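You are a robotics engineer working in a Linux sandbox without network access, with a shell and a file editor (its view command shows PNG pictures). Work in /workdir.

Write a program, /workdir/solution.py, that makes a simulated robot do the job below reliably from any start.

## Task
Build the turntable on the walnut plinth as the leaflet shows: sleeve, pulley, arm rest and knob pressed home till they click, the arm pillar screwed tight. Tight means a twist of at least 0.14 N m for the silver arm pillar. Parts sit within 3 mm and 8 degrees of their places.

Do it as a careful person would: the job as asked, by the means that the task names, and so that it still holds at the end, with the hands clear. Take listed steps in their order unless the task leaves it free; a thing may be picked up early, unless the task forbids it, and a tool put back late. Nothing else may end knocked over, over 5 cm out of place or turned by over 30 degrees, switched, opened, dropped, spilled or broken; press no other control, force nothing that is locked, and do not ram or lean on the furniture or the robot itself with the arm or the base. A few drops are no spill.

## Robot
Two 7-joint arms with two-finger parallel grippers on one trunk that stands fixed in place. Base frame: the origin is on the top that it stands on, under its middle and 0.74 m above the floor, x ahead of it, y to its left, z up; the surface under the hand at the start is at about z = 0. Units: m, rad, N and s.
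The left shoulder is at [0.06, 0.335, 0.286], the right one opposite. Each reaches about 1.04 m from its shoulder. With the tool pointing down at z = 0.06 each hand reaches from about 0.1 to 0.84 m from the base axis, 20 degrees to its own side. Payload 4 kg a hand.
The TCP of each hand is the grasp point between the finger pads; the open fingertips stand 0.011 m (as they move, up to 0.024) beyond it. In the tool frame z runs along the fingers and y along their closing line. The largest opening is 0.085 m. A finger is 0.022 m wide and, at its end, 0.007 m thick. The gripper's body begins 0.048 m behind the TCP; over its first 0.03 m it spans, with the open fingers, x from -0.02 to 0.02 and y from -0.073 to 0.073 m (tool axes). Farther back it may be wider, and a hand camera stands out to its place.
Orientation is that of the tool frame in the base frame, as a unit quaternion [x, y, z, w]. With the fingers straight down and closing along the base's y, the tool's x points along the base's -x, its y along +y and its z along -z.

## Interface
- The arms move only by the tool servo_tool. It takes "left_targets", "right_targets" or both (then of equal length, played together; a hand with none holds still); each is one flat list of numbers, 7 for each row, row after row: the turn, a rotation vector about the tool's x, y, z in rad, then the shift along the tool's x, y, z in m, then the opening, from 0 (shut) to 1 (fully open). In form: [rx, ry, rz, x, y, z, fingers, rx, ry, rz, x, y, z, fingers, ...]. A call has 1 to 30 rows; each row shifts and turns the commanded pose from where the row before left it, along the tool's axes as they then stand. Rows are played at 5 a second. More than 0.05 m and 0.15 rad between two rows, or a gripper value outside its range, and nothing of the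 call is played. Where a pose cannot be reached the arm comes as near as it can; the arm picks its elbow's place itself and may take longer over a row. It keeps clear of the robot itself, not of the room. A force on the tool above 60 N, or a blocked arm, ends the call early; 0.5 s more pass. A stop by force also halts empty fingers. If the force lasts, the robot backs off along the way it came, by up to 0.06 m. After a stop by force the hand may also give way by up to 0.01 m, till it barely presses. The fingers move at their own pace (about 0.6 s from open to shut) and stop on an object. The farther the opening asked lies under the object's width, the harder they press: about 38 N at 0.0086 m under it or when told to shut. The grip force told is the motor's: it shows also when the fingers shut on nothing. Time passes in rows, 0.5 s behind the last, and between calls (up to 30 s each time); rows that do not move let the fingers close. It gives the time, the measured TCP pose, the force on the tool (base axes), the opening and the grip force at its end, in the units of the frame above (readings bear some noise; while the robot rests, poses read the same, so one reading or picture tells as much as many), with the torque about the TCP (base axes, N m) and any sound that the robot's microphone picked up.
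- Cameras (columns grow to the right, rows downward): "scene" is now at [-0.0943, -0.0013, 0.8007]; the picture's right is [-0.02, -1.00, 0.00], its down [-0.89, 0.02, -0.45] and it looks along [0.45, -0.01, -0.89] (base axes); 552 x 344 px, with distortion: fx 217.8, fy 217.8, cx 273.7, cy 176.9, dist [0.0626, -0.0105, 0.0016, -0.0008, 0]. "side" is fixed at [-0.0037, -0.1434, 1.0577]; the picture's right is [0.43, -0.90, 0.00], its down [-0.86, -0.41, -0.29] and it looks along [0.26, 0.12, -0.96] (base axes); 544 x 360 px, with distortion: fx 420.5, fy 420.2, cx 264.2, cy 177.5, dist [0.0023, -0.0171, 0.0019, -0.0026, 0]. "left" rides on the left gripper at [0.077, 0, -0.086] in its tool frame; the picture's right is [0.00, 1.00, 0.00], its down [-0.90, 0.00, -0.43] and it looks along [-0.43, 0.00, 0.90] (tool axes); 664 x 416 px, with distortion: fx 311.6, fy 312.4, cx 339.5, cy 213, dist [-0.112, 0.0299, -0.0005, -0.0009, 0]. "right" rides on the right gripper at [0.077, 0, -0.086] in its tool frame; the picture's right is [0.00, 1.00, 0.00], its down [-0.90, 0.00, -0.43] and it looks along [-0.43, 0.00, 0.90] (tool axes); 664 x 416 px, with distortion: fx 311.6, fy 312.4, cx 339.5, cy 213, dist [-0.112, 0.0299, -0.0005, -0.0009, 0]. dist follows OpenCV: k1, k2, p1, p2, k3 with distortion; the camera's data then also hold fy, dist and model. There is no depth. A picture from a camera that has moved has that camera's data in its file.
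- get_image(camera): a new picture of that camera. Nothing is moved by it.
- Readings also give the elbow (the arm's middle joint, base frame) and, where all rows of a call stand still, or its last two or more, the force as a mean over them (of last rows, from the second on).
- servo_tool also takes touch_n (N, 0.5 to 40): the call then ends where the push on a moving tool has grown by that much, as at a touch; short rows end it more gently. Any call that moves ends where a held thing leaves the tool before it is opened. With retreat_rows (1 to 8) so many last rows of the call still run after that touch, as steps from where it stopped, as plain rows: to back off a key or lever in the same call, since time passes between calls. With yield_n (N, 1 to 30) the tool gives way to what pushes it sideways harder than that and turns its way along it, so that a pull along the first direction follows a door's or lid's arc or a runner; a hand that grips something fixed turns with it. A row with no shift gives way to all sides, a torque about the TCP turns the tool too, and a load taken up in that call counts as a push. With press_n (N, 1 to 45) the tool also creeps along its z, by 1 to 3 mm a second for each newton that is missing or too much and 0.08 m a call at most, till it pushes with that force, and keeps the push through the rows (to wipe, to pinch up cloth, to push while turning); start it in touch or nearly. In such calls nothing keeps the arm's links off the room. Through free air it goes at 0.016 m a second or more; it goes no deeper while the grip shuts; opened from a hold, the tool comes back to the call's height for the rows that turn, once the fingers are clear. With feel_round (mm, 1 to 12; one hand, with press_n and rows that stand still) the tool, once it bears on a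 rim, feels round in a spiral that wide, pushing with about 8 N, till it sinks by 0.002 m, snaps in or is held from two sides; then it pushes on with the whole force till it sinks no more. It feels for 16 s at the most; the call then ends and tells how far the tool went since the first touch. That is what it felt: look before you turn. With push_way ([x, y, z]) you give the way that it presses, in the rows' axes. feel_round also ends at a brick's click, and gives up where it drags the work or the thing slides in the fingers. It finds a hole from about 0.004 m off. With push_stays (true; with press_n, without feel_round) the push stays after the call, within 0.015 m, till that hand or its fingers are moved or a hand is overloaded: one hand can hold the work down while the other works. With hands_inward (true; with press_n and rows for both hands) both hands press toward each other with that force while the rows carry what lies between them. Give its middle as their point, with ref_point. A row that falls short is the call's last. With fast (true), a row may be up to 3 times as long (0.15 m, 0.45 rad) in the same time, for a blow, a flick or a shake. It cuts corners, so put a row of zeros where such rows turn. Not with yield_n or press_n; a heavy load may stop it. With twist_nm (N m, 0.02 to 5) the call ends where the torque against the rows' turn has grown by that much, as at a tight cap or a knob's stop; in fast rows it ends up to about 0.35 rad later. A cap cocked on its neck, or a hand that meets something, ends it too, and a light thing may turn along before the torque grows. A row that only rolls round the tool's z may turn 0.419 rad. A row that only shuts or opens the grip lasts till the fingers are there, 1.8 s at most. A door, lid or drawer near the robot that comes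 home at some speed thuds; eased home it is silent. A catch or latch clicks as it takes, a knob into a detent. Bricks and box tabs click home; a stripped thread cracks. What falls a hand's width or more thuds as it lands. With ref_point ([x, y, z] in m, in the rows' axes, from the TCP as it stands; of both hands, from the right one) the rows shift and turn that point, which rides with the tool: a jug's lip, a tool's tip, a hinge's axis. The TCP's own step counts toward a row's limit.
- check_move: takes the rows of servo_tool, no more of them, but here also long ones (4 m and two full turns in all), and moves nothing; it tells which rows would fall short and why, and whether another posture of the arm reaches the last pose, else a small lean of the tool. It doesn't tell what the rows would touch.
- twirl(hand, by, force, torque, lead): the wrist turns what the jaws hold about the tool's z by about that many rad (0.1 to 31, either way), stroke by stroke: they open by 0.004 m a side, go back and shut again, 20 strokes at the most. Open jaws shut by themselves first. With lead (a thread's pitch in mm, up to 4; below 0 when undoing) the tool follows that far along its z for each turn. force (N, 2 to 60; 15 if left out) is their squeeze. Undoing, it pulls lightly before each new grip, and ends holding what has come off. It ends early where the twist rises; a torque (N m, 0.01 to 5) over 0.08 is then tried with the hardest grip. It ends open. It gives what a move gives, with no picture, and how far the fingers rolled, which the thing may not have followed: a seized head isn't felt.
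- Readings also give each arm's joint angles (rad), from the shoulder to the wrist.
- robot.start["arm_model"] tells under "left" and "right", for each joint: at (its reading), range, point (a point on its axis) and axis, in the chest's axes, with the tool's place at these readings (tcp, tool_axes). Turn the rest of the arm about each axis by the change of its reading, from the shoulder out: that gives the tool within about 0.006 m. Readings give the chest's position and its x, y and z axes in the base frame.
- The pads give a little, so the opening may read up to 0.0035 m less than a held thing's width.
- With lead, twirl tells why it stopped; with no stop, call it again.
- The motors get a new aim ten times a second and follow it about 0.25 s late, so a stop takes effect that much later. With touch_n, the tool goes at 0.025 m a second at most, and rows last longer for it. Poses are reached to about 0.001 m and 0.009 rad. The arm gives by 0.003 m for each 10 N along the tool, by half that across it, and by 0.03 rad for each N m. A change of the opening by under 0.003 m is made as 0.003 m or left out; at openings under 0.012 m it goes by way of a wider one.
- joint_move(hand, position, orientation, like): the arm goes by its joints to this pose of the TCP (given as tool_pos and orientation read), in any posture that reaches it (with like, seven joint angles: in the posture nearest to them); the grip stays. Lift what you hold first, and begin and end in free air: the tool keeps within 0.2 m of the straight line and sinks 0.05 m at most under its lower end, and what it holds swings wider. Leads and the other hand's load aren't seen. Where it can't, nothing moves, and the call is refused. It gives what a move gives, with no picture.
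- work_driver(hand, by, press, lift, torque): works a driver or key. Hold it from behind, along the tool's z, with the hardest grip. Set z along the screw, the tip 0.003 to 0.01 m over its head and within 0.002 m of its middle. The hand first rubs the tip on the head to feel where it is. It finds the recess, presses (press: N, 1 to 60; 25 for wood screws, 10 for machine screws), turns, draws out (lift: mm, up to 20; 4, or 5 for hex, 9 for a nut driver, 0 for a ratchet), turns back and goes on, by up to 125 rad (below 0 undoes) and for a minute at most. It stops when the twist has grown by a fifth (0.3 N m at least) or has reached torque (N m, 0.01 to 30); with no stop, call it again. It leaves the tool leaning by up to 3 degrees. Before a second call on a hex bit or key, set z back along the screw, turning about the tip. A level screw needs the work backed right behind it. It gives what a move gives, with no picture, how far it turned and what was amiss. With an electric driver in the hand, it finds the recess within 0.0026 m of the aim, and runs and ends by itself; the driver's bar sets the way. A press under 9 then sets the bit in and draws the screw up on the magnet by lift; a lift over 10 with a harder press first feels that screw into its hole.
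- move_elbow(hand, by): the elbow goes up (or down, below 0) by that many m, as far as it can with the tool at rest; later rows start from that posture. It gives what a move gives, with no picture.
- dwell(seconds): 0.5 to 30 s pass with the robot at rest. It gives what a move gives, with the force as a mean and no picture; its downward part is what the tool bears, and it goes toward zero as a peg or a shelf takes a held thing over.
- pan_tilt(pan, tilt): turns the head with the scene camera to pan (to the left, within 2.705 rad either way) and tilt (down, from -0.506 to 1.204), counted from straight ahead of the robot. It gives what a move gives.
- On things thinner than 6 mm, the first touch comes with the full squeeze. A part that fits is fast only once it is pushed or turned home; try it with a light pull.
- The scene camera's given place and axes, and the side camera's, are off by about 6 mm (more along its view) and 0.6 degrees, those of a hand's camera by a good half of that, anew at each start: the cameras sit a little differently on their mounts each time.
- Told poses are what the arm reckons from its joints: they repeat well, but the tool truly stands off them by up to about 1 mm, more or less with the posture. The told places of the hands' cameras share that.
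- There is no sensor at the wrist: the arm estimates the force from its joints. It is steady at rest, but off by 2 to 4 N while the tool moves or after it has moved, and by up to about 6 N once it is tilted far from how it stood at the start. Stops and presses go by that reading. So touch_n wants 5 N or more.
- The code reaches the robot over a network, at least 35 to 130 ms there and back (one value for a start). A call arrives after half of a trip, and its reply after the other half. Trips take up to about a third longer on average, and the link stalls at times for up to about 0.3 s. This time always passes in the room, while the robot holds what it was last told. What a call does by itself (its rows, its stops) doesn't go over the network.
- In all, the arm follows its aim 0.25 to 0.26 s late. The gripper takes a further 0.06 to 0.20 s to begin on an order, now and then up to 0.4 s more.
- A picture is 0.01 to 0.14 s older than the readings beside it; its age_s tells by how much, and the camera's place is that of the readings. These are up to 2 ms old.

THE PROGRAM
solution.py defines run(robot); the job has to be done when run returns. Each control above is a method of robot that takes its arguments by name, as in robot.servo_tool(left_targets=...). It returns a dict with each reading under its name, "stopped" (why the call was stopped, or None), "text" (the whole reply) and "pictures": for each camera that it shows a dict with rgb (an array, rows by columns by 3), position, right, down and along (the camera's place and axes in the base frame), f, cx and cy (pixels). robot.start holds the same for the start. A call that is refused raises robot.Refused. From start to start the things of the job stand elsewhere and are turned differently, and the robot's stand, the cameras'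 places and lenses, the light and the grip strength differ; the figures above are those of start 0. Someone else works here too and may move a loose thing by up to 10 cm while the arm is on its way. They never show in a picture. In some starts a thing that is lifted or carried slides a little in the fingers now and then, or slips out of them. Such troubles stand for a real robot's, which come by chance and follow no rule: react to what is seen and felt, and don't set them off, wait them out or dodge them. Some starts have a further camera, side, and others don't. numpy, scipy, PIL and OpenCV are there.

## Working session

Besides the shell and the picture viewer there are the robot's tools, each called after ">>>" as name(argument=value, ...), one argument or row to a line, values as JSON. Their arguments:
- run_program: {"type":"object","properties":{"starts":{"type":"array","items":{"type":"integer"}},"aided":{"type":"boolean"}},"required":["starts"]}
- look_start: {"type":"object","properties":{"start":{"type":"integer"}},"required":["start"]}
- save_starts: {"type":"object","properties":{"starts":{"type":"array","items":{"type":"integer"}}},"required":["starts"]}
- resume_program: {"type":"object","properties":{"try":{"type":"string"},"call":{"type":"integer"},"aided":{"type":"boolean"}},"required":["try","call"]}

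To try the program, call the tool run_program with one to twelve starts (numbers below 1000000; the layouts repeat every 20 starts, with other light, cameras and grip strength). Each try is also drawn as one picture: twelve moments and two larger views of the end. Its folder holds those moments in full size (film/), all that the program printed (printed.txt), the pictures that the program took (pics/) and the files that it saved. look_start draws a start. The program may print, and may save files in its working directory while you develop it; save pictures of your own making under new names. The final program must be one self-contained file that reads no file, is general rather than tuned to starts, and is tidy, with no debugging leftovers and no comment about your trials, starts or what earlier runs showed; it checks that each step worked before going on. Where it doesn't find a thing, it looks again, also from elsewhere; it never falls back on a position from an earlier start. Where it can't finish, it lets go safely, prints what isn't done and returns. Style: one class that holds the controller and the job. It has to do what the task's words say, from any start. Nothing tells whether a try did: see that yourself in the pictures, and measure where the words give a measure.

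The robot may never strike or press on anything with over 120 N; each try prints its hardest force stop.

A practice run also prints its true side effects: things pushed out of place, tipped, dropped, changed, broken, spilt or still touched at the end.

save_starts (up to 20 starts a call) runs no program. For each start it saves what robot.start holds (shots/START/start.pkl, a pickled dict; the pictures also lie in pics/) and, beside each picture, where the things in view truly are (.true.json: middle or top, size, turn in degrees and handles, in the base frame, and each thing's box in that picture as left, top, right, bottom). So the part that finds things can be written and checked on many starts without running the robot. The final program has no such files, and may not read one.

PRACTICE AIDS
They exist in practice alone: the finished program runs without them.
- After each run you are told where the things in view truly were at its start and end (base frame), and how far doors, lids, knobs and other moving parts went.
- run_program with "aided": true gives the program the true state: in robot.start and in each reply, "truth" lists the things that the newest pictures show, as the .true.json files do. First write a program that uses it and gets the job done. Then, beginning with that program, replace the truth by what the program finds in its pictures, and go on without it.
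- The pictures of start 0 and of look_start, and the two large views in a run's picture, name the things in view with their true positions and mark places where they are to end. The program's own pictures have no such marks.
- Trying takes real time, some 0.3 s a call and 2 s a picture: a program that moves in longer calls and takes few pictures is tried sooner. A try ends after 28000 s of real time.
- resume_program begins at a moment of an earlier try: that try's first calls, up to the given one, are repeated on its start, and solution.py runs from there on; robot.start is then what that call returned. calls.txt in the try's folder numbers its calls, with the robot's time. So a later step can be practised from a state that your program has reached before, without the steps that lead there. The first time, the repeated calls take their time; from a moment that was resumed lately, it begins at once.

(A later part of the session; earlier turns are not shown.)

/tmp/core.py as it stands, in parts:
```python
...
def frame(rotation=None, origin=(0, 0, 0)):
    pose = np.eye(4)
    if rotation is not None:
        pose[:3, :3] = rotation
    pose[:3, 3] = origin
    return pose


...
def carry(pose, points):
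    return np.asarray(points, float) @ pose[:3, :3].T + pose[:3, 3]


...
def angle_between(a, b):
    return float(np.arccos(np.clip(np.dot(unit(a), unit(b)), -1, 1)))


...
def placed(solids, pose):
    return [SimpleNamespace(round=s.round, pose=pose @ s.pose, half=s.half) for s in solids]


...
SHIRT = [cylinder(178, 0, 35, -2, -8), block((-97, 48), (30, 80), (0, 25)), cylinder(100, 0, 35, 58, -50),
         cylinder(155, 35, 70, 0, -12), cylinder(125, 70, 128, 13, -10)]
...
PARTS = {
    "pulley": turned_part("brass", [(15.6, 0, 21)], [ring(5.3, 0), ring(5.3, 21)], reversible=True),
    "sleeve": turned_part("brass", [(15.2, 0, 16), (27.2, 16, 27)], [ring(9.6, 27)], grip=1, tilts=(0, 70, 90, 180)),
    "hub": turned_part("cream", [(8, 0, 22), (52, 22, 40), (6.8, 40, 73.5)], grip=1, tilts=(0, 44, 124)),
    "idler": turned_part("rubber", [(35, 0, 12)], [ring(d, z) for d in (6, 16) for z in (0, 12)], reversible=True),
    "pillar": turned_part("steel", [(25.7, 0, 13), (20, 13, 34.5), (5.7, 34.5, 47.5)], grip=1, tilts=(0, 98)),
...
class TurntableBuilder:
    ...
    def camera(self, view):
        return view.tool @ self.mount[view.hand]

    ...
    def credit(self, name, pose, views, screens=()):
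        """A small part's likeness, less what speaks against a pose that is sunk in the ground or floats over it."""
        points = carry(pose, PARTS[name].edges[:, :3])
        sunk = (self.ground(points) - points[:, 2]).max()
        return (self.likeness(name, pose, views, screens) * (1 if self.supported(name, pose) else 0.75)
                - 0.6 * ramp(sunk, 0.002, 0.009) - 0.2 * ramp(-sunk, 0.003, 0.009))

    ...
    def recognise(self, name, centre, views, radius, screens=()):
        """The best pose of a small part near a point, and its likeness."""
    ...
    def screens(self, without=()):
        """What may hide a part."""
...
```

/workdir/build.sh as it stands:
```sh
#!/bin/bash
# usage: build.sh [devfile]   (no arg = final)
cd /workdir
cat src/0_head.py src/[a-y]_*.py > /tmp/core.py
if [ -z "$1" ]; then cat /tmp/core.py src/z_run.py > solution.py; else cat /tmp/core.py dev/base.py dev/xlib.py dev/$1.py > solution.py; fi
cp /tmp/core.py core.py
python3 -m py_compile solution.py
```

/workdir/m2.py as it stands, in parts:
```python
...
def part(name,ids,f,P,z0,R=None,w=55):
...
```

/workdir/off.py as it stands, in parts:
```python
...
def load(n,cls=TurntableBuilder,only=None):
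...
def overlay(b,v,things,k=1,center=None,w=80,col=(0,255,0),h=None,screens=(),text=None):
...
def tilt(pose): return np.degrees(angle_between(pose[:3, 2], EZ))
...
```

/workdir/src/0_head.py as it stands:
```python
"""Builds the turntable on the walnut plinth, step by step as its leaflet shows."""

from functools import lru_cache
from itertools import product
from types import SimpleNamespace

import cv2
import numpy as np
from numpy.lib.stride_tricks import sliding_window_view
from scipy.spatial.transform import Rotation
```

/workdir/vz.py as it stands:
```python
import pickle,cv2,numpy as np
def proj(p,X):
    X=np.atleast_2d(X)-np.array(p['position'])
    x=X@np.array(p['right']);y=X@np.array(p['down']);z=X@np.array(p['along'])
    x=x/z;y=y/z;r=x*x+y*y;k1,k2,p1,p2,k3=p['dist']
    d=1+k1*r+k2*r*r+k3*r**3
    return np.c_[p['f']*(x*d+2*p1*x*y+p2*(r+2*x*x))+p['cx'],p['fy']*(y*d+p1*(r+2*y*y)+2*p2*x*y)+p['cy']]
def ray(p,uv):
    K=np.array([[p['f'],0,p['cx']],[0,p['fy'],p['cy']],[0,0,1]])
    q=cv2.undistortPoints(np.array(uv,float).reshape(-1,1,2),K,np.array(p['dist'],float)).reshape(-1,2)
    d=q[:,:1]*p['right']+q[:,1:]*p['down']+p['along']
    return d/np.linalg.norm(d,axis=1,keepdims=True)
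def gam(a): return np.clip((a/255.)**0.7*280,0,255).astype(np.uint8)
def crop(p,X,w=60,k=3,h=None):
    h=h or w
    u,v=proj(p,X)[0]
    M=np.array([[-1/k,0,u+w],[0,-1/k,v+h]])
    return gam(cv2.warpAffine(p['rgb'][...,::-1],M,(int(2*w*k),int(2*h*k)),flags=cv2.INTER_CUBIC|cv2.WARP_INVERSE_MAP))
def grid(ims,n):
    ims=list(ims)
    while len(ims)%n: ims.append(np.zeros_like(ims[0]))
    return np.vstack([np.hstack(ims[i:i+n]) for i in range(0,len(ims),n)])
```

```bash
cd /workdir; cat src/g_hands.py src/i_job.py src/z_run.py
```

```text
    # ------------------------------------------------------------ taking and putting down

    def held(self, hand):
        """The pose of the part in the hand."""
        return self.pose(hand) @ self.load[hand].pose

    def holding(self, hand):
        return self.load[hand] is not None and abs(self.opening(hand) - self.load[hand].width + 0.001) < 0.004

    def ready(self, hand):
        """Get the other arm out of this one's way, and this one's camera measured; tells the views that it took."""
        self.park(self.other(hand))
        return [] if hand in self.calibrated else self.calibrate(hand)

    def play(self, name, tool, width):
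        """How much wider than a part the jaws may stand here."""
        return next((p for p in (0.016, 0.011, 0.007) if self.margin(name, tool[None], width, p)[0] > 1.3), 0.004)

    def reach_for(self, name, plans):
        """Bring a hand over the part by the first of the plans that the arm can follow."""
        for plan in plans[:6]:
            self.ready(plan.hand)
            self.jaws[plan.hand] = plan.width and plan.width + self.play(name, plan.pick, plan.width)
            if self.travel(plan.hand, shifted(plan.pick, 0.045 * EZ), [plan.pick]):
                return plan
        return None

    def grip(self, name, plan):
        """Go down round the part under the hand and shut the jaws on it."""
        hand, part = plan.hand, PARTS[name]
        view, screens = self.look(hand), self.screens([name])
        spread = np.diag([0.002, 0.002, 0.0002, 0, 0, 0.01 * part.keyed])
        pose = self.refine(part, plan.start, [view], spread, (5, 3, 2, 2), screens)[0]
        if apart(pose, plan.start)[0] > 0.004 or not self.is_there(name, pose, [view], screens):
            self.forget(name)
            raise Setback(f"the {name} is no longer where it was")
        pick = pose @ inverse(plan.start) @ plan.pick
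        self.steady(hand, shifted(pick, 0.024 * EZ))
        for force in (8, 11):
            left = self.pose(hand)[2, 3] - pick[2, 3]
            if left > 0.0004:
                self.shift(hand, -left * EZ, step=0.006, touch_n=force)
        if self.pose(hand)[2, 3] - pick[2, 3] > 0.0025:
            self.forget(name)
            raise Setback(f"the fingers met something above the {name}")
        self.set_jaws(hand, 0)
        self.load[hand] = SimpleNamespace(name=name, width=plan.width, pose=inverse(self.pose(hand)) @ pose, tries=0)
        self.forget(name)
        if not self.holding(hand):
            raise Setback(f"the jaws did not get the {name}")

    def rise(self, hand, by):
        self.shift(hand, by * EZ, step=0.02)
        self.aim[hand] = self.pose(hand)

    def let_go(self, hand, rise=0.05):
        """Open the jaws round the part and draw them up."""
        load = self.load[hand]
        self.where[load.name], self.load[hand] = self.held(hand), None
        self.set_jaws(hand, load.width + max(0.006, min(0.011, self.play(load.name, self.pose(hand), load.width))))
        self.rise(hand, rise)

    def carry_to(self, hand, drops, height):
        """Bring the held part to that high over the first of the tool's poses that the arm gets to."""
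        for drop in drops[:8]:
            if self.travel(hand, shifted(drop, height * EZ), [drop]):
                if not self.holding(hand):
                    raise Setback(f"the {self.load[hand].name} is gone from the fingers")
                return drop
        raise Setback(f"the {hand} hand finds no way with the {self.load[hand].name}")

    def put_down(self, hand, drops):
        """Set the held part down on a free spot."""
        drop = self.carry_to(hand, drops, 0.03)
        for force in (5, 7):
            left = self.pose(hand)[2, 3] - drop[2, 3]
            if left > 0.0015:
                self.lower(hand, left + 0.004, force)
        self.let_go(hand)

    # ------------------------------------------------------------ fitting

    def drift(self, view, screens=()):
        """How far the plinth and what is on it seem shifted from this posture, and the share of edges found."""
        things = [(PLINTH, self.plinth)] + [(PARTS[name], self.where[name]) for name in self.fitted]
        screens = [solid for thing, pose in things for solid in placed(thing.solids, pose)] + list(screens)
        spread = np.array([0.0012, 0.0012, 0.0005, 0, 0, 0.002])

        def moved(x):
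            return nudged(self.plinth, x * spread) @ inverse(self.plinth)

        x, found = self.fit_edges(lambda x: [(view, inverse(moved(x)) @ self.camera(view), *thing) for thing in things],
                                  6, (5, 3, 2, 2), screens)
        return moved(x), found

    def study_load(self, hand, view):
        """Fit how the part sits in the fingers, in which it may have slid or tipped."""
        load = self.load[hand]
        part, pose = PARTS[load.name], view.tool @ load.pose
        x, y, z = view.tool[:3, :3].T
        pivot = carry(view.tool, (0, 0, fingertip(load.width) - 0.006))

        def freedoms(shifts, turns):
            return np.block([[shifts, np.cross(turns.T, pose[:3, 3] - pivot).T], [np.zeros((3, 3)), turns]])

        firm = freedoms(np.c_[0.001 * x, 0.0005 * y, 0.0004 * z], np.c_[0.008 * x, 0.02 * y, 0.01 * z + 0.05 * part.keyed * pose[:3, 2]])
        loose = freedoms(np.c_[0.0015 * x, 0.0005 * y, 0.004 * unit(z - EZ)], np.c_[0.008 * x, 0.1 * y, 0.01 * z + 0.05 * part.keyed * pose[:3, 2]])
        fits = [self.refine(part, pose, [view], firm, (4, 3, 2, 2))[0]]
        fits += [self.refine(part, nudged(pose, loose @ (0, 0, slide, 0, tip, 0)), [view], loose, (5, 3, 2, 2))[0]
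                 for slide, tip in product((0, 1, 2), (0, -1.5, 1.5))]
        matches = [self.edge_match(part, fit, [view]).mean() * (0.88 if k else 1) for k, fit in enumerate(fits)]
        load.pose = inverse(view.tool) @ fits[int(np.argmax(matches))]
        if max(matches) < 0.25:
            raise Setback(f"the {load.name} does not sit in the fingers as it should")

    @staticmethod
    def spin_at(name, seat, pose, freely=False):
        """The turn about its axis, of those that its seat allows, that is nearest to a part's own."""
        own = (inverse(seat) @ pose)[:3, :3]
        own = np.arctan2(own[1, 0] - own[0, 1], own[0, 0] + own[1, 1])
        allowed = np.array([0, np.pi]) if name == "rest" else PARTS[name].spins
        return own if freely else allowed[np.cos(allowed - own).argmax()]

    def line_up(self, hand, drops):
        """Bring the held part over its pin or hole; tells the pose in which it will be home, as seen from here."""
        load = self.load[hand]
        part, step = PARTS[load.name], STEPS[load.name]
        for _ in range(3):
            drop = self.carry_to(hand, drops, step.depth + 0.014 + 0.5 * min(load.width, 0.045))
            view = self.look(hand)
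            self.study_load(hand, view)
            drift, found = self.drift(view, placed(part.solids, self.held(hand)))
            if found < 0.35:
                raise Setback("the plinth is not where it was")
            home = drift @ self.seat(load.name)
            home = home @ frame(turn(self.spin_at(load.name, home, self.held(hand), len(part.spins) == 24) * EZ))
            length, angle = apart(home @ inverse(load.pose), drop)
            if length < 0.005 and angle < 0.07:
                return home
            drops = self.drops(hand, [self.seat(load.name)])
        raise Setback(f"the {load.name} keeps shifting in the fingers")

    def insert(self, hand, home, short=0.0):
        """Lower the held part onto its pin or into its hole, till it bears or is that short of home."""
        name = self.load[hand].name
        depth = STEPS[name].depth

        def left():
            return self.held(hand)[2, 3] - home[2, 3]

        self.steady(hand, shifted(home @ inverse(self.load[hand].pose), (depth + 0.004) * EZ))
        felt = False
        for force in (6, 8, 10, 12, 15):
            touched = self.lower(hand, left() - (short or -0.005), force)
            if left() < max(short + 0.001, 0.0022 + THREAD_LENGTH * (name == "pillar")):
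                return
            if touched and left() > depth - 0.0025 and force > 6 and not felt:
                self.glide(hand, [self.aim[hand]] * 3, press_n=8, feel_round=4, push_way=(-self.aim[hand][2, :3]).tolist())
                felt = True
        if left() > depth / 2:
            raise Setback(f"the {name} does not go in")

    def touch_top(self, name):
        """Lay the shut fingertips on a part's top; tells the hand, and how far the part stands above its seat."""
        top = PARTS[name].edges[:, 2].max()
        grips = self.grips(name, self.seat(name), top_holds(top, 0, np.arange(12) * np.pi / 12))
        plan = self.reach_for(name, self.carries([grips], grips, 3))
        if not plan:
            raise Setback(f"no hand gets over the {name}")
        hand, drift = plan.hand, self.drift(self.look(plan.hand))[0]
        pose = drift @ plan.pick
        self.steady(hand, shifted(pose, 0.012 * EZ))
        for force in (6, 8):
            touched = self.lower(hand, self.pose(hand)[2, 3] - pose[2, 3] + 0.007, force)
        if not touched:
            self.forget(name)
            raise Setback(f"the {name} is not on its place")
        return hand, self.pose(hand)[2, 3] - pose[2, 3]

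    def clicked(self):
        return "snap" in self.sounds or "click" in self.sounds

    def press(self, hand, most):
        """Push straight down, harder and harder, till there is a click or the push is that hard."""
        total, force = np.zeros(3), np.zeros(3)
        rest = np.array(self.state[hand + "_contact_force"]) * (1, 1, 0)
        while not self.clicked() and force[2] < most - 2 and total[2] > -0.04:
            by = np.r_[np.clip(force[:2] / 5000, -0.001, 0.001), -np.clip((most - force[2]) / 3000, 0.001, 0.004)]
            if self.glide(hand, [shifted(self.aim[hand], by)] * 3):
                return
            total, force = total + by, np.array(self.state[hand + "_contact_force"]) - rest
        self.shift(hand, -total, step=0.006)
        self.aim[hand] = self.pose(hand)

    def press_home(self, name):
        """Press a part that sits on its place till it clicks."""
        for _ in range(2):
            hand, proud = self.touch_top(name)
            if proud < 0.004:
                self.press(hand, 50)
            self.rise(hand, 0.05)
            if self.clicked():
                return
        raise Setback(f"the {name} does not click")

    def square_rest(self):
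        """Take the arm rest by its fork and turn that to the line of the tonearm."""
        ways = top_holds(0.0535, 0.018, np.zeros(1))
        start, seat = self.where["rest"], self.seat("rest")
        seat = shifted(seat, (start[2, 3] - seat[2, 3]) * EZ)
        if start[:3, 0] @ seat[:3, 0] < 0:
            seat = seat @ frame(turn(np.pi * EZ))
        plan = self.reach_for("rest", self.carries([self.grips("rest", start, ways)], self.grips("rest", seat, ways), 3))
        if not plan:
            raise Setback("no hand gets at the arm rest's fork")
        hand = plan.hand
        self.grip("rest", plan)
        axis = frame(None, self.held(hand)[:3, 3])
        yaw = turn_vector(plan.drop[:3, :3] @ self.pose(hand)[:3, :3].T)[2]
        start = self.aim[hand]
        self.go(hand, [axis @ frame(turn(share * yaw * EZ)) @ inverse(axis) @ start for share in np.linspace(0.1, 1, 10)])
        self.set_jaws(hand, plan.width + 0.006)
        self.set_jaws(hand, 0)
        self.press(hand, 20)
        self.let_go(hand)
        self.where["rest"] = seat

    def screw(self, hand):
        """Run the held pillar down its stud and tighten it."""
        self.where["pillar"], self.load[hand] = self.seat("pillar"), None
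        for _ in range(5):
            reply = self.call("twirl", hand=hand, by=31, force=15, torque=PILLAR_TWIST, lead=THREAD_PITCH)
            self.aim[hand], self.jaws[hand] = self.pose(hand), self.opening(hand)
            self.tight = "rose to the torque" in reply["text"] and abs(reply["fingers rolled"]) < 0.3
            if self.tight:
                break
        self.rise(hand, 0.05)
        if not self.tight:
            raise Setback("the pillar does not come tight")

    # ------------------------------------------------------------ the job

    def get_bearings(self):
        """Find the plinth, the leaflet and the parts."""
        self.find_plinth()
        views = []
        for hand in HANDS:
            views += self.ready(hand)
            if hand == HANDS[0]:
                self.place_leaflet(views)
            views += self.survey(hand, self.patch((-0.36, 0.36), (-0.54, 0.12) if hand == "right" else (-0.21, 0.42)), views)
            self.adjust(hand, [view for view in views if view.hand == hand], PLINTH, (3, 2, 2))
        self.place_shirt(views)
        self.take_stock(views)

    def carrier(self):
        return next((hand for hand in HANDS if self.load[hand]), None)

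    def on_seat(self, name):
        """Whether a part sits on its pin or in its hole, home or not."""
        x, y, z = (inverse(self.seat(name)) @ self.where[name])[:3, 3] if name in self.where else np.ones(3)
        if name in self.where and PARTS[name].reversible:
            x, y, z = carry(inverse(self.seat(name)), self.middle(name)) - PARTS[name].middle
        return np.hypot(x, y) < 0.003 and -0.004 < z < STEPS[name].depth - 0.003 and abs(self.where[name][2, 2]) > 0.98

    def fetch(self, name):
        """Take a part so that it can be fitted, if need be after putting it down elsewhere or otherwise."""
        straight = STEPS[name].fastening == "thread"
        for _ in range(4):
            starts, goal = self.takings(name, self.where[name]), self.grips(name, self.seat(name))
            direct = self.reach_for(name, self.carries(starts, goal, 3, straight))
            plan = direct or self.reach_for(name, self.detours(name, starts, goal, straight))
            if not plan:
                break
            self.grip(name, plan)
            self.rise(plan.hand, 0.04)
            if direct:
                return plan
            self.put_down(plan.hand, self.drops(plan.hand, [plan.end]) or [plan.drop])
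            self.locate(name)
        raise Setback(f"no hand can bring the {name} to its place")

    def bring(self, name):
        """Carry a part to the plinth and set it on its pin or in its hole."""
        hand, fastening = self.carrier(), STEPS[name].fastening
        if hand:
            drops = self.drops(hand, [self.seat(name)])
        else:
            plan = self.fetch(name)
            hand, drops = plan.hand, [plan.drop] + self.drops(plan.hand, [self.seat(name)])
        self.load[hand].tries += 1
        home = self.line_up(hand, drops)
        self.sounds = ""
        self.insert(hand, home, 0.003 if name == "rest" else 0)
        if fastening == "thread":
            self.screw(hand)
        else:
            if fastening == "click" and name != "rest":
                self.press(hand, 18)
            self.let_go(hand)

    def fasten(self, name):
        """Press or screw home a part that sits on its place."""
        if STEPS[name].fastening == "thread" and not self.tight:
            grips = self.grips(name, self.where[name])
            plan = self.reach_for(name, self.carries([grips], grips, 3, True))
            if not plan:
                raise Setback(f"no hand gets at the {name}")
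            self.grip(name, plan)
            self.screw(plan.hand)
        if name == "rest" and not self.clicked():
            self.square_rest()
        if STEPS[name].fastening == "click" and not self.clicked():
            self.press_home(name)

    def verify(self, name):
        """Make sure by sight that a part is where it belongs."""
        part, seat = PARTS[name], self.seat(name)
        pose = seat @ frame(turn(self.spin_at(name, seat, self.where[name]) * EZ))
        self.where[name] = pose
        views = self.close_ups(self.middle(name), 1, 0.8 * part.radius + np.array([0.15, 0.19, 0.25]))
        screens = self.screens([name])
        drift = self.drift(views[0], placed(part.solids, pose))[0] if views else np.eye(4)
        spread = np.array([0.0005, 0.0005, 0.002, 0, 0, 0.05 * part.keyed])
        seen = self.refine(part, drift @ pose, views, spread, (5, 3, 2, 2), screens)[0]
        self.where[name] = inverse(drift) @ seen
        length, angle = apart(self.where[name], pose)
        if views and (length > 0.0025 or angle > 0.12 or not self.is_there(name, seen, views, screens)):
            self.forget(name)
            raise Setback(f"the {name} is not in its place")

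    def recover(self):
        """After a setback, get the hands clear and the plinth measured; a part that will not go in is put down."""
        for hand in HANDS:
            self.aim[hand] = self.pose(hand)
            load = self.load[hand]
            if load and not self.holding(hand):
                self.last_seen[load.name], self.load[hand] = self.held(hand), None
                self.jaws[hand] = self.opening(hand) if self.opening(hand) < load.width else load.width + 0.008
            if hand not in self.parked:
                self.rise(hand, 0.05 * (self.pose(hand)[2, 3] < 0.16))
        self.check_plinth()
        hand = self.carrier()
        if hand and (self.load[hand].tries > 1 or not self.drops(hand, [self.seat(self.load[hand].name)])):
            self.put_away(hand)

    def put_away(self, hand):
        name = self.load[hand].name
        self.put_down(hand, self.drops(hand, [self.last_seen[name], *self.stops(name, self.free_spots(name, 2))]))

    def fit(self, name):
        """One step of the leaflet."""
        self.sounds, trouble = "", None
        for _ in range(8):
            try:
                if trouble:
                    self.recover()
                if not self.carrier():
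                    self.locate(name)
                if not self.on_seat(name):
                    self.bring(name)
                self.fasten(name)
                self.verify(name)
                self.fitted.append(name)
                return
            except Setback as setback:
                trouble = setback
                self.report(f"{name}: {trouble}")
        raise trouble

    def report(self, text):
        print(text)

    def stand_clear(self):
        """Let go of what is held and fold both arms away."""
        for hand in sorted(HANDS, key=lambda h: h in self.parked):
            try:
                if self.load[hand] and self.holding(hand):
                    self.put_away(hand)
                self.park(hand)
            except Setback as trouble:
                self.report(str(trouble))

    def build(self):
        try:
            self.get_bearings()
            for name in STEPS:
                self.fit(name)
        except Setback as trouble:
            self.report(f"Not done: {', '.join(name for name in STEPS if name not in self.fitted)} ({trouble}).")
        else:
            self.report("The turntable is built.")
        if self.plinth is not None:
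            self.stand_clear()


def run(robot):
    TurntableBuilder(robot).build()
```

```bash
cd /workdir; cat dev/a1.py dev/base.py dev/xlib.py; cat t16.py t17.py; cat off.py
```

```text
def main(b):
    aid()
    if b.resumed: b.get_bearings=lambda:None; f=b.fit; b.fit=lambda n: n in b.fitted or f(n)
    b.build()


import pickle, time, traceback
np.set_printoptions(precision=2, suppress=True, linewidth=200)
FULL = dict(pulley='brass motor pulley', sleeve='brass bearing sleeve', hub='cream drive hub', idler='rubber idler wheel', pillar='silver arm pillar', knob='teal speed knob', rest='black arm rest', counterweight='brass counterweight', adapter='yellow singles adapter', weight='black record weight', platter='spoked platter', tonearm='tonearm', plinth='walnut plinth', leaflet='turntable leaflet')
class Dev(TurntableBuilder):
    def __init__(self, robot):
        self.shots = []; self.truth = {}; self.n = 0; self.tag = ''; self.t0 = time.time()
        super().__init__(robot)
        self.note(robot.start)
    def note(self, reply):
        for t in reply.get('truth') or []:
            for k, n in FULL.items():
                if n == t['name']: self.truth[k] = t
    def call(self, control, **a):
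        r = super().call(control, **a); self.n += 1; self.note(r); self.reply = r
        return r
    def shortfall(self, hand, poses):
        r = super().shortfall(hand, poses); self.n += 1
        if r: self.log('short', r[:170])
        return r
    def look(self, hand):
        v = super().look(hand)
        self.shots.append(dict(hand=hand, tool=v.tool, opening=v.opening, lens=v.lens, rgb=self.reply['pictures'][hand]['rgb'], tag=self.tag, n=self.n, truth=dict(self.truth), q=self.joints(hand)))
        v.id = len(self.shots) - 1
        return v
    def log(self, *a):
        print(f"[{self.n} {self.state['time_s']:.0f}s v{len(self.shots)}]", *a, file=self.__dict__.setdefault('lf', None) or self.__dict__.__setitem__('lf', open('log.txt', 'w')) or self.lf, flush=True)
    KEEP = 'mount calibrated plinth board leaflet clutter where fitted'.split()
    def save(self):
        pickle.dump(dict(shots=self.shots, truth=self.truth, start={k: v for k, v in self.state.items() if k not in ('pictures','truth')}, **{k: getattr(self, k) for k in self.KEEP}), open('dump.pkl', 'wb'))
    def checkpoint(self, label):
        d={k: v for k, v in self.__dict__.items() if k not in ('robot','shots','lf','reply','views','said')}
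        d['state']={k: v for k, v in self.state.items() if k!='pictures'}
        pickle.dump(d, open(f'cp_{label}.pkl', 'wb')); open('cps.txt','a').write(f'{label} {self.n}\n')
    def true(self, n):
        t=self.truth[n]; return f"{n} {carry(inverse(self.plinth),t['centre'])*1e3} z{np.array(t['foot_top_z'])*1e3} tilt{t['tilt']} yaw{t['yaw']}"
    def said(self):
        r=self.reply; h='right' if 'right_contact_force' in r else 'left'
        return ' | '.join(l for l in r['text'].splitlines() if not l.startswith(('left_','right_','left joints','right joints','stops so far','chest','head ','time_s','pictures','truth')))[:400].replace('the force on the tool changed by as much as was asked','touch').split('; the commanded')[0]
def run(robot):
    if 'CP' in globals():
        import base64, zlib
        b = Dev.__new__(Dev); b.__dict__.update(pickle.loads(zlib.decompress(base64.b64decode(CP)))); b.robot = robot; b.shots = []; b.views = []; b.t0 = time.time(); b.resumed = True
        b.state.update(robot.start)
    else: b = Dev(robot); b.resumed = False
    try: main(b)
    except Exception: b.log(traceback.format_exc()); print('CRASH', traceback.format_exc()[-500:])
    b.log('real', round(time.time() - b.t0)); b.save()
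_uw = Dev.unwind
def _unwind(self, hand):
    q = self.joints(hand); r = _uw(self, hand); self.log('unwind', r, q, self.joints(hand)); return r
Dev.unwind = _unwind
def tilt(pose): return np.degrees(angle_between(pose[:3, 2], EZ))
def bmid(n,pose):
    e=PARTS[n].edges[:,:3]; return carry(pose,(e.min(0)+e.max(0))/2)
def D(p): return f"{p.hand[0]}{-p.merit:.1f}/{np.degrees(np.arccos(-p.pick[2,2].clip(-1,1))):.0f}>{np.degrees(np.arcsin(-p.drop[2,0])):.0f}"
def P(b,x): return (carry(inverse(b.plinth),x)*1e3).round(1)
def ERR(b,n,pose):
    if n not in b.truth: return ''
    t=b.truth[n]; return f"err{((bmid(n,pose)-t['centre'])*1e3).round(1)} tilt{tilt(pose):.0f}/{t['tilt']}"
def wrap(name,after=None,before=None):
    f=getattr(Dev,name)
    def g(b,*a,**k):
        if before: before(b,*a,**k)
        r=f(b,*a,**k)
        if after:
            try: after(b,r,*a,**k)
            except Exception: b.log('LOGERR',name,traceback.format_exc()[-300:])
        return r
    setattr(Dev,name,g)
def st(b,h,t):
    s=b.state; b.log(t,h[0],P(b,b.held(h)[:3,3] if b.load[h] else b.pose(h)[:3,3]),'F',s[h+'_contact_force'],'w',s[h+'_grip_width'],b.said()[:160])
def tag(t):
    def f(b,*a,**k): b.tag=t+' '+' '.join(x for x in a if isinstance(x,str) and x in PARTS)
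    return f
wrap('report',lambda b,r,t:b.log('REPORT',t))
wrap('fit',lambda b,r,n:b.log('== DONE',n,b.true(n) if n in b.truth else ''),lambda b,n:(b.log('== STEP',n),b.checkpoint(n)))
wrap('calibrate',None,lambda b,h:setattr(b,'tag','cal'))
wrap('survey',lambda b,r,h,*a,**k:b.log('survey',h,len(r)),lambda b,*a,**k:setattr(b,'tag','survey'))
wrap('inspect',lambda b,r,n:b.log('inspect',n,ERR(b,n,b.where[n]) if n in b.where else 'GONE'),tag('inspect'))
wrap('verify',lambda b,r,n:b.log('verify',n,P(b,b.where[n][:3,3]),ERR(b,n,b.where[n])),tag('verify'))
wrap('is_there',lambda b,r,n,p,V,S:(not r or b.tag.startswith(('grip','verify'))) and b.log('there',n,r,round(b.likeness(n,p,V,S),2),'' if r else ERR(b,n,p)))
wrap('reach_for',lambda b,r,n,pl:b.log('plan',n,len(pl),r and D(r),r and (carry(inverse(r.pick)@r.start,PARTS[n].middle)*1e3).round(1),r and round(b.jaws[r.hand]*1e3)))
wrap('grip',lambda b,r,n,p:st(b,p.hand,'gripped'),tag('grip'))
wrap('put_down',lambda b,r,h,d:st(b,h,'put'))
def _sl0(b,h,v): b.l0=b.load[h].pose
wrap('study_load',lambda b,r,h,v:b.log('inhand',((b.load[h].pose-b.l0)[:3,3]*1e3).round(1),np.degrees(turn_vector(b.load[h].pose[:3,:3]@b.l0[:3,:3].T)).round(1),round(b.edge_match(PARTS[b.load[h].name],b.held(h),[v]).mean(),2),ERR(b,b.load[h].name,b.held(h))),_sl0)
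wrap('drift',lambda b,r,*a:b.log('drift',((r[0]@b.plinth-b.plinth)[:3,3]*1e3).round(1),round(r[1],2)))
wrap('line_up',None,tag('lineup'))
wrap('lower',lambda b,r,h,by,f:st(b,h,f'lower{by*1e3:.1f}/{f}'))
wrap('press',lambda b,r,h,m:b.log('pressed',m,'maxF',b.maxf,b.sounds),lambda b,*a:setattr(b,'maxf',0))
wrap('touch_top',lambda b,r,n:b.log('proud',n,round(r[1]*1e3,1)),tag('top'))
wrap('check_plinth',lambda b,r:b.log('plinth',(b.plinth-b.p0)[:3,3]*1e3,b.true('plinth') if 'plinth' in b.truth else ''),lambda b:(setattr(b,'p0',b.plinth),setattr(b,'tag','plinth')))
def _call(b,r,c,**a):
    b.maxf=max(getattr(b,'maxf',0),*[r.get(h+'_contact_force',[0,0,0])[2] for h in HANDS])
    if c=='twirl' or a.get('feel_round'): st(b,a.get('hand') or ('left' if 'left_targets' in a else 'right'),c)
    elif 'heard' in r['text'] or (r['stopped'] and 'as much as' not in r['stopped']): b.log('NOTE',c,b.said())
    for n in ('leaflet','plinth',*PARTS):
        if n in b.truth:
            c=np.array(b.truth[n]['centre']); o=b.__dict__.setdefault('tc',{}).get(n,c); b.tc[n]=c
            cur=next((s for s in STEPS if s not in b.fitted),None)
            if n!=cur and np.linalg.norm(c-o)>0.0015: b.log('MOVED',n,((c-o)*1e3).round(),b.truth[n]['tilt'])
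wrap('call',_call)
def truth_search(b,views=()):
    miss=[n for n in STEPS if n not in b.where and not any(l and l.name==n for l in b.load.values())]
    if miss and not views: b.call('get_image',camera='scene')
    for n in miss:
        t=b.truth[n]; c=np.array(t['centre']); b.tag='find '+n
        if n in SMALL_PARTS:
            V=b.best_views(views,c,b.screens()) if views else []
            if len(V)<2: V=b.close_ups(c,2); c=np.array(b.truth[n]['centre'])
            b.where[n],l=b.recognise(n,c,V,0.008,b.screens())
        else:
            r=turn(np.radians(t['yaw']+90)*EZ); b.where[n]=frame(r,c-bmid(n,frame(r))); l=1
        b.log('found',n,round(l,2),ERR(b,n,b.where[n]))
def aid():
    Dev.search=truth_search; Dev.take_stock=truth_search
    def cloth(b,V): b.clutter=placed([cylinder(190,0,100,37,-540)],b.board)
    Dev.find_cloth=cloth
from off import *
import sys
R=[(7,s) for s in (21,22,23,24,25,26,27,28,30)]+[(8,s) for s in (31,32,33,34,35,36,37,38,39,29,22,24)]+[(20,s) for s in (0,1,2,11)]
def survey(r):
    d=pickle.load(open(rundir(r)+'/dump.pkl','rb')); n=next((i for i,s in enumerate(d['shots']) if s['tag'] not in('cal','survey','')),99); del d
    b,V=load(r,only=lambda i,s:i<n); V=[v for v in V if v]; b.where={}; b.fitted=[]; b.truth={**b.truth,**V[-1].truth}
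    t=b.truth['leaflet']; Rr=turn(np.radians(t['yaw']+90)*EZ); b.leaflet=frame(Rr,np.array(t['centre'])-Rr@(0.0965,0,0.133))
    if r[0]==20:
        t=b.truth['plinth']; b.plinth=b.board
    b.place_shirt(V); return b,V
if __name__=='__main__':
  for r in R:
    b,V=survey(r); t0=time.time(); nodes,chart=b.chart(V); out=[]
    for n in PARTS:
        S=b.spots(n,nodes,chart,12); d=[np.linalg.norm((p-b.truth[n]['centre'])[:2]) for p in [s.point for s in S]]; k=next((i for i,x in enumerate(d) if x<0.008+0.3*min(.04,PARTS[n].radius)),-1)
        out.append(f"{n[:3]} {k}:{S[k].strength*100:.0f}/{d[k]*1e3:.0f}" if S else n)
    print(r,len(V),(carry(inverse(b.board),b.clutter[0].pose[:3,3])[:2]*1e3).round()+(2,8),*out,round(time.time()-t0))
from t16 import *
ALL=pickle.load(open('all.pkl','rb')); ORDER=[g.split() for g in "adapter knob hub idler platter,weight tonearm,sleeve counterweight pulley,rest pillar".split(',')]
RES={}
for k in list(ALL)[int(sys.argv[1])::2]:
    r=ALL[k]['run']; b,V=survey(r); t0=time.time(); nodes,chart=b.chart(V); out=[]
    for g in ORDER:
      for n in g:
        S=b.spots(n,nodes,chart,2 if n in('adapter','knob','idler') else 6); F=[b.try_spot(n,s,V) for s in S]; RES[k,n]=list(zip(S,F))
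        c=carry(ALL[k]['where'][n],PARTS[n].middle); d=[np.linalg.norm(carry(p,PARTS[n].middle)-c) for p,_ in F]
        good=[(l,x,angle_between(p[:3,2],ALL[k]['where'][n][:3,2])) for (p,l),x in zip(F,d) if x<0.012]; bad=[l for (p,l),x in zip(F,d) if x>=0.012]
        l,x,a=max(good) if good else (-1,0,0); a=np.degrees(min(a,np.pi-a) if PARTS[n].reversible else a)
        if l<0.5 or l<max(bad,default=0)+0.2 or x>0.003 or a>10: out.append(f"{n[:3]} {l:.2f}/{max(bad,default=0):.2f} {x*1e3:.0f}mm {a:.0f}°;")
      for n in g: b.where[n]=ALL[k]['where'][n]
    print(k,*out,round(time.time()-t0),flush=True)
pickle.dump(RES,open(f'/tmp/res{sys.argv[1]}.pkl','wb'))
import pickle, cv2, numpy as np, importlib, glob, time
from core import *
import core
from vz import gam, grid
np.set_printoptions(precision=2, suppress=True, linewidth=200)
class Fake:
    class Refused(Exception): pass
    def __init__(s,start): s.start=start
def rundir(n):
    if isinstance(n,tuple): return '/workdir/runs/%03d_start%d'%n
    return glob.glob('/workdir/runs/%03d_*'%n)[0]
def load(n,cls=TurntableBuilder,only=None):
    d=pickle.load(open(rundir(n)+'/dump.pkl','rb'))
    d['start']['pictures']={h:dict(f=311.6,cx=339.5,cy=213,rgb=np.zeros((416,664,3))) for h in HANDS}
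    b=cls(Fake(d['start'])); b.lens.update({s['hand']:s['lens'] for s in d['shots']})
    for k,v in d.items():
        if k not in('shots','start'): setattr(b,k,v)
    V=[]
    for i,s in enumerate(d['shots']):
        im=cv2.GaussianBlur(s['rgb'].astype(np.float32),(0,0),0.7)
        V.append(SimpleNamespace(**s,id=i,image=im,field=edge_field(im),materials=materials(im,edge_field(im))) if (only is None or only(i,s)) else None)
    return b,V
def overlay(b,v,things,k=1,center=None,w=80,col=(0,255,0),h=None,screens=(),text=None):
    img=gam(v.rgb[...,::-1]); cam=b.camera(v)
    if center is not None:
        c=project(v.lens,carry(inverse(cam),center)); h=h or w
        o=c-(w,h); size=(int(2*w*k),int(2*h*k))
    else: o=np.zeros(2); size=(int(img.shape[1]*k),int(img.shape[0]*k))
    M=np.array([[1/k,0,o[0]],[0,1/k,o[1]]])
    out=cv2.warpAffine(img,M,size,flags=cv2.INTER_CUBIC|cv2.WARP_INVERSE_MAP)
    cols=[col,(0,0,255),(255,0,255),(255,255,0),(0,255,255)]
    for t in things:
        th,pose=t[:2]
        e=b.seen_edges(v,cam,th,pose,screens)
        if not len(e): continue
        px=(project(v.lens,carry(inverse(cam)@pose,e[:,:3]))-o)*k
        for p in px: cv2.circle(out,(int(round(p[0]*8)),int(round(p[1]*8))),6,t[2] if len(t)>2 else col,-1,cv2.LINE_AA,3)
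    if text: cv2.putText(out,text,(3,14),0,0.45,(0,255,255),1,cv2.LINE_AA)
    return out
def tilt(pose): return np.degrees(angle_between(pose[:3, 2], EZ))
def bmid(n,pose):
    z=PARTS[n].edges[:,2]; return carry(pose,(z.min()+z.max())/2*EZ)
```

```bash
cd /workdir; cat rb.py bench.py; cat emu.py | head -80; cat lg.sh resume.sh
```

```text
# build labelled rest set: groups of views + true pose (true centre & tilt, heading/spin fitted)
from off import *
R=[(8,s) for s in (31,32,33,34,35,36,37,38,39,29,22,24)]+[(20,s) for s in (0,1,2,11)]
n='rest'; part=PARTS[n]; SET=[]; ims=[]
for r in R:
    b,V=load(r,only=lambda i,s:s['tag'].split(' ')[-1]==n and (r[0]==8 or s['tag'].startswith('inspect'))); V=[v for v in V if v]; b.where={}; b.clutter=placed(SHIRT,b.board@frame(None,(0.037,-0.53,0)))
    G=[]
    for v in V:
        if G and len(G[-1])<2 and v.id==G[-1][-1].id+1: G[-1].append(v)
        else: G.append([v])
    seen=set()
    for W in G:
        if len(W)<2 or W[0].truth.get(n)!=W[1].truth[n]: continue
        t=W[-1].truth[n]; c=np.array(t['centre']); S=b.screens()
        if tuple(c.round(2)) in seen: continue
        seen.add(tuple(c.round(2))); F=[]
        for yaw in np.radians(np.arange(0,360,6)):
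            Rr=turn(yaw*EZ)@turn(np.radians(t['tilt'])*EY); p=frame(Rr,c-Rr@(0,0,0.0307)); F.append((b.edge_match(model(part.solids[:2]),p,W,S).mean(),p))
        F.sort(key=lambda f:-f[0]); P=[F[0][1],next(p for _,p in F if p[:3,2]@F[0][1][:3,2]<0)]
        fits=[b.fit_pose(n,p,W,S,b.freedoms(n,p,0.0005,0.03)*(1,1,1,1,1,4)) for p in P]; p=max(fits,key=lambda p:b.edge_match(part,p,W,S).mean())
        SET.append((r,[v.id for v in W],p))
        for v in W:
            far=np.linalg.norm(b.camera(v)[:3,3]-c); w=1.2*part.radius*312/far
            ims.append(cv2.resize(overlay(b,v,[(part,p)],90/w,c,w,text=f"{len(SET)-1} {r[1]}:{v.id} {b.credit(n,p,W,S):.2f}"),(180,180)))
pickle.dump(SET,open('rest_set.pkl','wb')); cv2.imwrite('v/a.png',grid(ims,8)); print(len(SET))
# close-up benchmark: recognise at (noisy) true centre from the 2 close-ups of each part
from off import *
import sys
R=[(8,s) for s in (31,32,33,34,35,36,37,38,39,29,22,24)]+[(20,s) for s in (0,1,2,11)]
want=sys.argv[1:] or SMALL_PARTS; ims=[]; rng=np.random.default_rng(0); t0=time.time(); stat={}
for r in R:
    b,V=load(r,only=lambda i,s:s['tag'].split(' ')[-1] in want and (r[0]==8 or s['tag'].startswith('inspect'))); V=[v for v in V if v]; b.where={}
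    b.clutter=placed([cylinder(190,0,60,37,-540)],b.board)
    G=[]
    for v in V:
        n=v.tag.split(' ')[-1]
        if G and G[-1][0]==n and len(G[-1][1])<2 and v.id==G[-1][1][-1].id+1: G[-1][1].append(v)
        else: G.append((n,[v]))
    for n,W in G:
        if len(W)<2 or n not in W[-1].truth or W[0].truth.get(n)!=W[1].truth[n]: continue
        t=W[-1].truth[n]; c=np.array(t['centre']); S=b.screens()
        p,l=b.recognise(n,c+rng.normal(0,0.001,3),W,0.008,S); e=(bmid(n,p)-c)*1e3; dt=tilt(p)-t['tilt']
        if PARTS[n].reversible: dt=min(abs(dt),abs(180-tilt(p)-t['tilt']))
        stat.setdefault(n,[]).append(l)
        ex=f"bore{b.bore_shows(n,p,W,S):.2f}" if n=='knob' else ''
        if np.linalg.norm(e)>2.2 or abs(dt)>4 or l<0.45 or (n=='knob' and t['tilt']>0): print(r,W[0].id,n,round(l,2),e,round(tilt(p)),t['tilt'],b.supported(n,p),ex)
        if len(want)==1:
            v=W[0]; far=np.linalg.norm(b.camera(v)[:3,3]-c); w=1.3*PARTS[n].radius*312/far
            ims.append(cv2.resize(overlay(b,v,[(PARTS[n],p)],100/w,c,w,text=f"{r[1]}:{v.id} {l:.2f}"),(200,200)))
print({n:(len(l),round(min(l),2),round(np.median(l),2)) for n,l in stat.items()},round(time.time()-t0))
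if ims: cv2.imwrite('v/a.png',grid(ims,7))
# kinematic emulator: whole job with perfect vision and contact, to find planning failures
from off import *
import sys, copy
ALL=pickle.load(open('all.pkl','rb'))
class Emu(TurntableBuilder):
    log=[]
    def call(s,control,**a):
        r=dict(text='',stopped=None)
        if control=='servo_tool':
            for h in HANDS:
                if h+'_targets' in a:
                    P=s.P[h]; rows=np.reshape(a[h+'_targets'],(-1,7)); s.T+=0.2*len(rows)+0.6
                    for w in rows:
                        P=P@frame(turn(w[:3]),w[3:6]); s.W[h]=max(w[6]*OPEN,s.width[h])
                        if s.postures(h,P[None])[1][0]<-0.0: s.bad+=1
                    s.P[h]=P
        return r
    def pose(s,h): return s.P[h] if hasattr(s,'P') else super().pose(h)
    def joints(s,h): return s.postures(h,s.P[h][None])[0][0]
    def opening(s,h): return s.W[h]
    def shortfall(s,h,poses): return None
    def look(s,h): s.looks+=1; return SimpleNamespace(hand=h,tool=s.pose(h),opening=s.opening(h),lens=s.lens[h])
    def refine(s,thing,pose,*a,**k): return pose,1.0
    def likeness(s,*a,**k): return 1.0
    def drift(s,*a,**k): return np.eye(4),1.0
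    def recognise(s,n,*a,**k): return s.where[n],1.0
    def refit(s,n,V): return s.where[n],1.0
    def study_load(s,*a,**k): pass
    def check_plinth(s): pass
    def audit(s,V): pass
    def search(s,*a):
        for n in STEPS:
            if n not in s.where and not s.carrier(): s.where[n]=s.last_seen[n]
    def grip(s,n,plan):
        s.note+=f" {plan.hand[0]}{-plan.merit:.1f}"
        h=plan.hand; s.look(h); s.go(h,[plan.pick]); s.width[h]=plan.width-0.001; s.set_jaws(h,0)
        s.load[h]=SimpleNamespace(name=n,width=plan.width,pose=inverse(s.pose(h))@plan.start,tries=0); s.forget(n)
    def let_go(s,h,rise=0.05): s.width[h]=0; super().let_go(h,rise)
    def put_down(s,h,drops):
        d=s.carry_to(h,drops,0.03); s.go(h,[d]); n=s.load[h].name; s.let_go(h); s.note+=f' put{tilt(s.where[n]):.0f}'
    def insert(s,h,home,short=0): s.go(h,[home@inverse(s.load[h].pose)])
    def press(s,h,most):
        if most>30: s.sounds='snap'
    def touch_top(s,n):
        s.lower=lambda *a:True
        return super().touch_top(n)[0],0.001
    def screw(s,h): s.where['pillar'],s.load[h]=s.seat('pillar'),None; s.width[h]=0; s.tight=True; s.set_jaws(h,0.028); s.rise(h,0.05)
    def report(s,t): s.note+=' !'+t.split(': ')[-1][:40]; s.errs+=1; s.hook(s,t)
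    hook=staticmethod(lambda s,t:None)
    def close_ups(s,p,c,*a,**k):
        r=super().close_ups(p,c,*a,**k)
        if len(r)<c: s.note+=f' views{len(r)}'
        return r
def setup(k,seed=None):
    b,V=load(ALL[k]['run'],Emu,only=lambda i,s:False); b.where=dict(ALL[k]['where']); b.clutter=placed(SHIRT,b.board@frame(None,(0.037,-0.53,0)))
    for n in SMALL_PARTS:
        p=b.where[n]; pts=carry(p,PARTS[n].edges[:,:3]); b.where[n]=shifted(p,EZ*max(0,-pts[:,2].min()))
    t=ALL[k]['truth']['leaflet']; R=turn(np.radians(t['yaw']+90)*EZ); b.leaflet=frame(R,np.array(t['centre'])-R@(0.0965,0,0.133))
    b.P={h:frame(tool_turn(0.0),(0.40,y,0.29)) for h,y in (('left',.2),('right',-.2))}; b.aim=dict(b.P); b.W={h:OPEN for h in HANDS}; b.width={h:0 for h in HANDS}
    b.T=b.looks=b.bad=b.errs=0; b.calibrated=set(HANDS); b.fitted=[]; b.parked=set(); b.note=''
    return b
def go(k,verbose=True):
    b=setup(k); out=[]; t0=time.time()
    for n in STEPS:
        b.note=''; e=b.errs
        try: b.fit(n)
        except Setback as t: out.append(f'FAIL {n}{b.note[:150]}'); break
        if b.errs>e or 'put' in b.note or 'views' in b.note: out.append(n+b.note[:150])
    print(k,f'T{b.T:.0f} looks{b.looks} bad{b.bad} cpu{time.time()-t0:.0f}','; '.join(out),flush=True)
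if __name__=='__main__':
    for k in map(int,sys.argv[1:]): go(k)
#!/bin/bash
# lg.sh run start from [to] : log of a step range, compact
f=$(ls -d /workdir/runs/$(printf %03d $1)_start$2)/log.txt
awk -v a="STEP $3" -v b="STEP ${4:-zzz}" 'index($0,a){p=1} index($0,b){p=0} p' $f | sed -E 's/stopped in row [0-9]+ \((left|right) hand\): //; s/ +/ /g; s/\[ /[/g' | cut -c1-${W:-150}
#!/bin/bash
# usage: resume.sh rundir label devname
cd /workdir; ./build.sh $3
python3 - <<P
import pickle,base64,zlib
raw=open('runs/$1/cp_$2.pkl','rb').read()
open('solution.py','a').write('\nCP=%r\n'%base64.b64encode(zlib.compress(raw)).decode())
print('call',pickle.loads(raw)['n'])
P
```

```bash
cd /workdir; export OMP_NUM_THREADS=1 OPENBLAS_NUM_THREADS=1; cat > rt.py <<'E'
from off import *
import sys
SET=pickle.load(open('rest_set.pkl','rb')); n='rest'; part=PARTS[n]; rng=np.random.default_rng(int(sys.argv[1]) if sys.argv[1:] else 0); t0=time.time(); out=[]
for k,(r,ids,p0) in enumerate(SET):
    b,V=load(r,only=lambda i,s:i in ids); W=[v for v in V if v]; b.where={}; b.clutter=placed(SHIRT,b.board@frame(None,(0.037,-0.53,0))); S=b.screens()
    p,l=b.recognise(n,carry(p0,part.middle)+rng.normal(0,0.002,3),W,0.008,S)
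    e=np.linalg.norm(carry(p,part.middle)-carry(p0,part.middle))*1e3; a=np.degrees(angle_between(p[:3,2],p0[:3,2])); s=np.degrees(angle_between(p[:3,0],p0[:3,0])); s=min(s,180-s)
    if e>1.2 or a>3 or s>15: out.append(f"{k}: {l:.2f}/{b.credit(n,p0,W,S):.2f} {e:.1f}mm a{a:.0f} s{s:.0f} t{tilt(p):.0f}/{tilt(p0):.0f}")
print(*out,round(time.time()-t0),sep='\n')
E
./build.sh a1; python3 rt.py 0 > /tmp/a & python3 rt.py 1 > /tmp/b; wait; paste /tmp/a /tmp/b
```

```text
8: 0.16/0.38 4.6mm a8 s17 t90/98	8: 0.16/0.38 4.5mm a8 s75 t90/98
16: 0.10/0.41 3.6mm a8 s52 t90/89	16: 0.12/0.41 3.7mm a178 s52 t90/89
17: 0.66/0.50 0.4mm a0 s51 t90/90	17: 0.66/0.50 0.4mm a0 s51 t90/90
18: 0.24/0.41 1.4mm a1 s84 t90/90	18: 0.24/0.41 1.5mm a1 s84 t90/90
60	21: 0.44/0.48 0.6mm a0 s78 t90/90
	60
```

```bash
cd /workdir; export OMP_NUM_THREADS=1 OPENBLAS_NUM_THREADS=1; cat > rv.py <<'E'
from off import *
import sys
SET=pickle.load(open('rest_set.pkl','rb')); n='rest'; part=PARTS[n]; ims=[]
for k in map(int,sys.argv[1:]):
    r,ids,p0=SET[k]
    b,V=load(r,only=lambda i,s:i in ids); W=[v for v in V if v]; b.where={}; b.clutter=placed(SHIRT,b.board@frame(None,(0.037,-0.53,0))); S=b.screens(); c=carry(p0,part.middle)
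    p,l=b.recognise(n,c,W,0.008,S)
    for v in W:
        far=np.linalg.norm(b.camera(v)[:3,3]-c); w=1.2*part.radius*312/far
        ims.append(cv2.resize(overlay(b,v,[],150/w,c,w,text=f"{k} {r}"),(300,300)))
        ims.append(cv2.resize(overlay(b,v,[(part,p0),(part,p,(0,0,255))],150/w,c,w,text=f"{l:.2f} {b.credit(n,p0,W,S):.2f}"),(300,300)))
cv2.imwrite('v/a.png',grid(ims,4))
E
python3 rv.py 8 16 17 18
```

```text
(no output)
```

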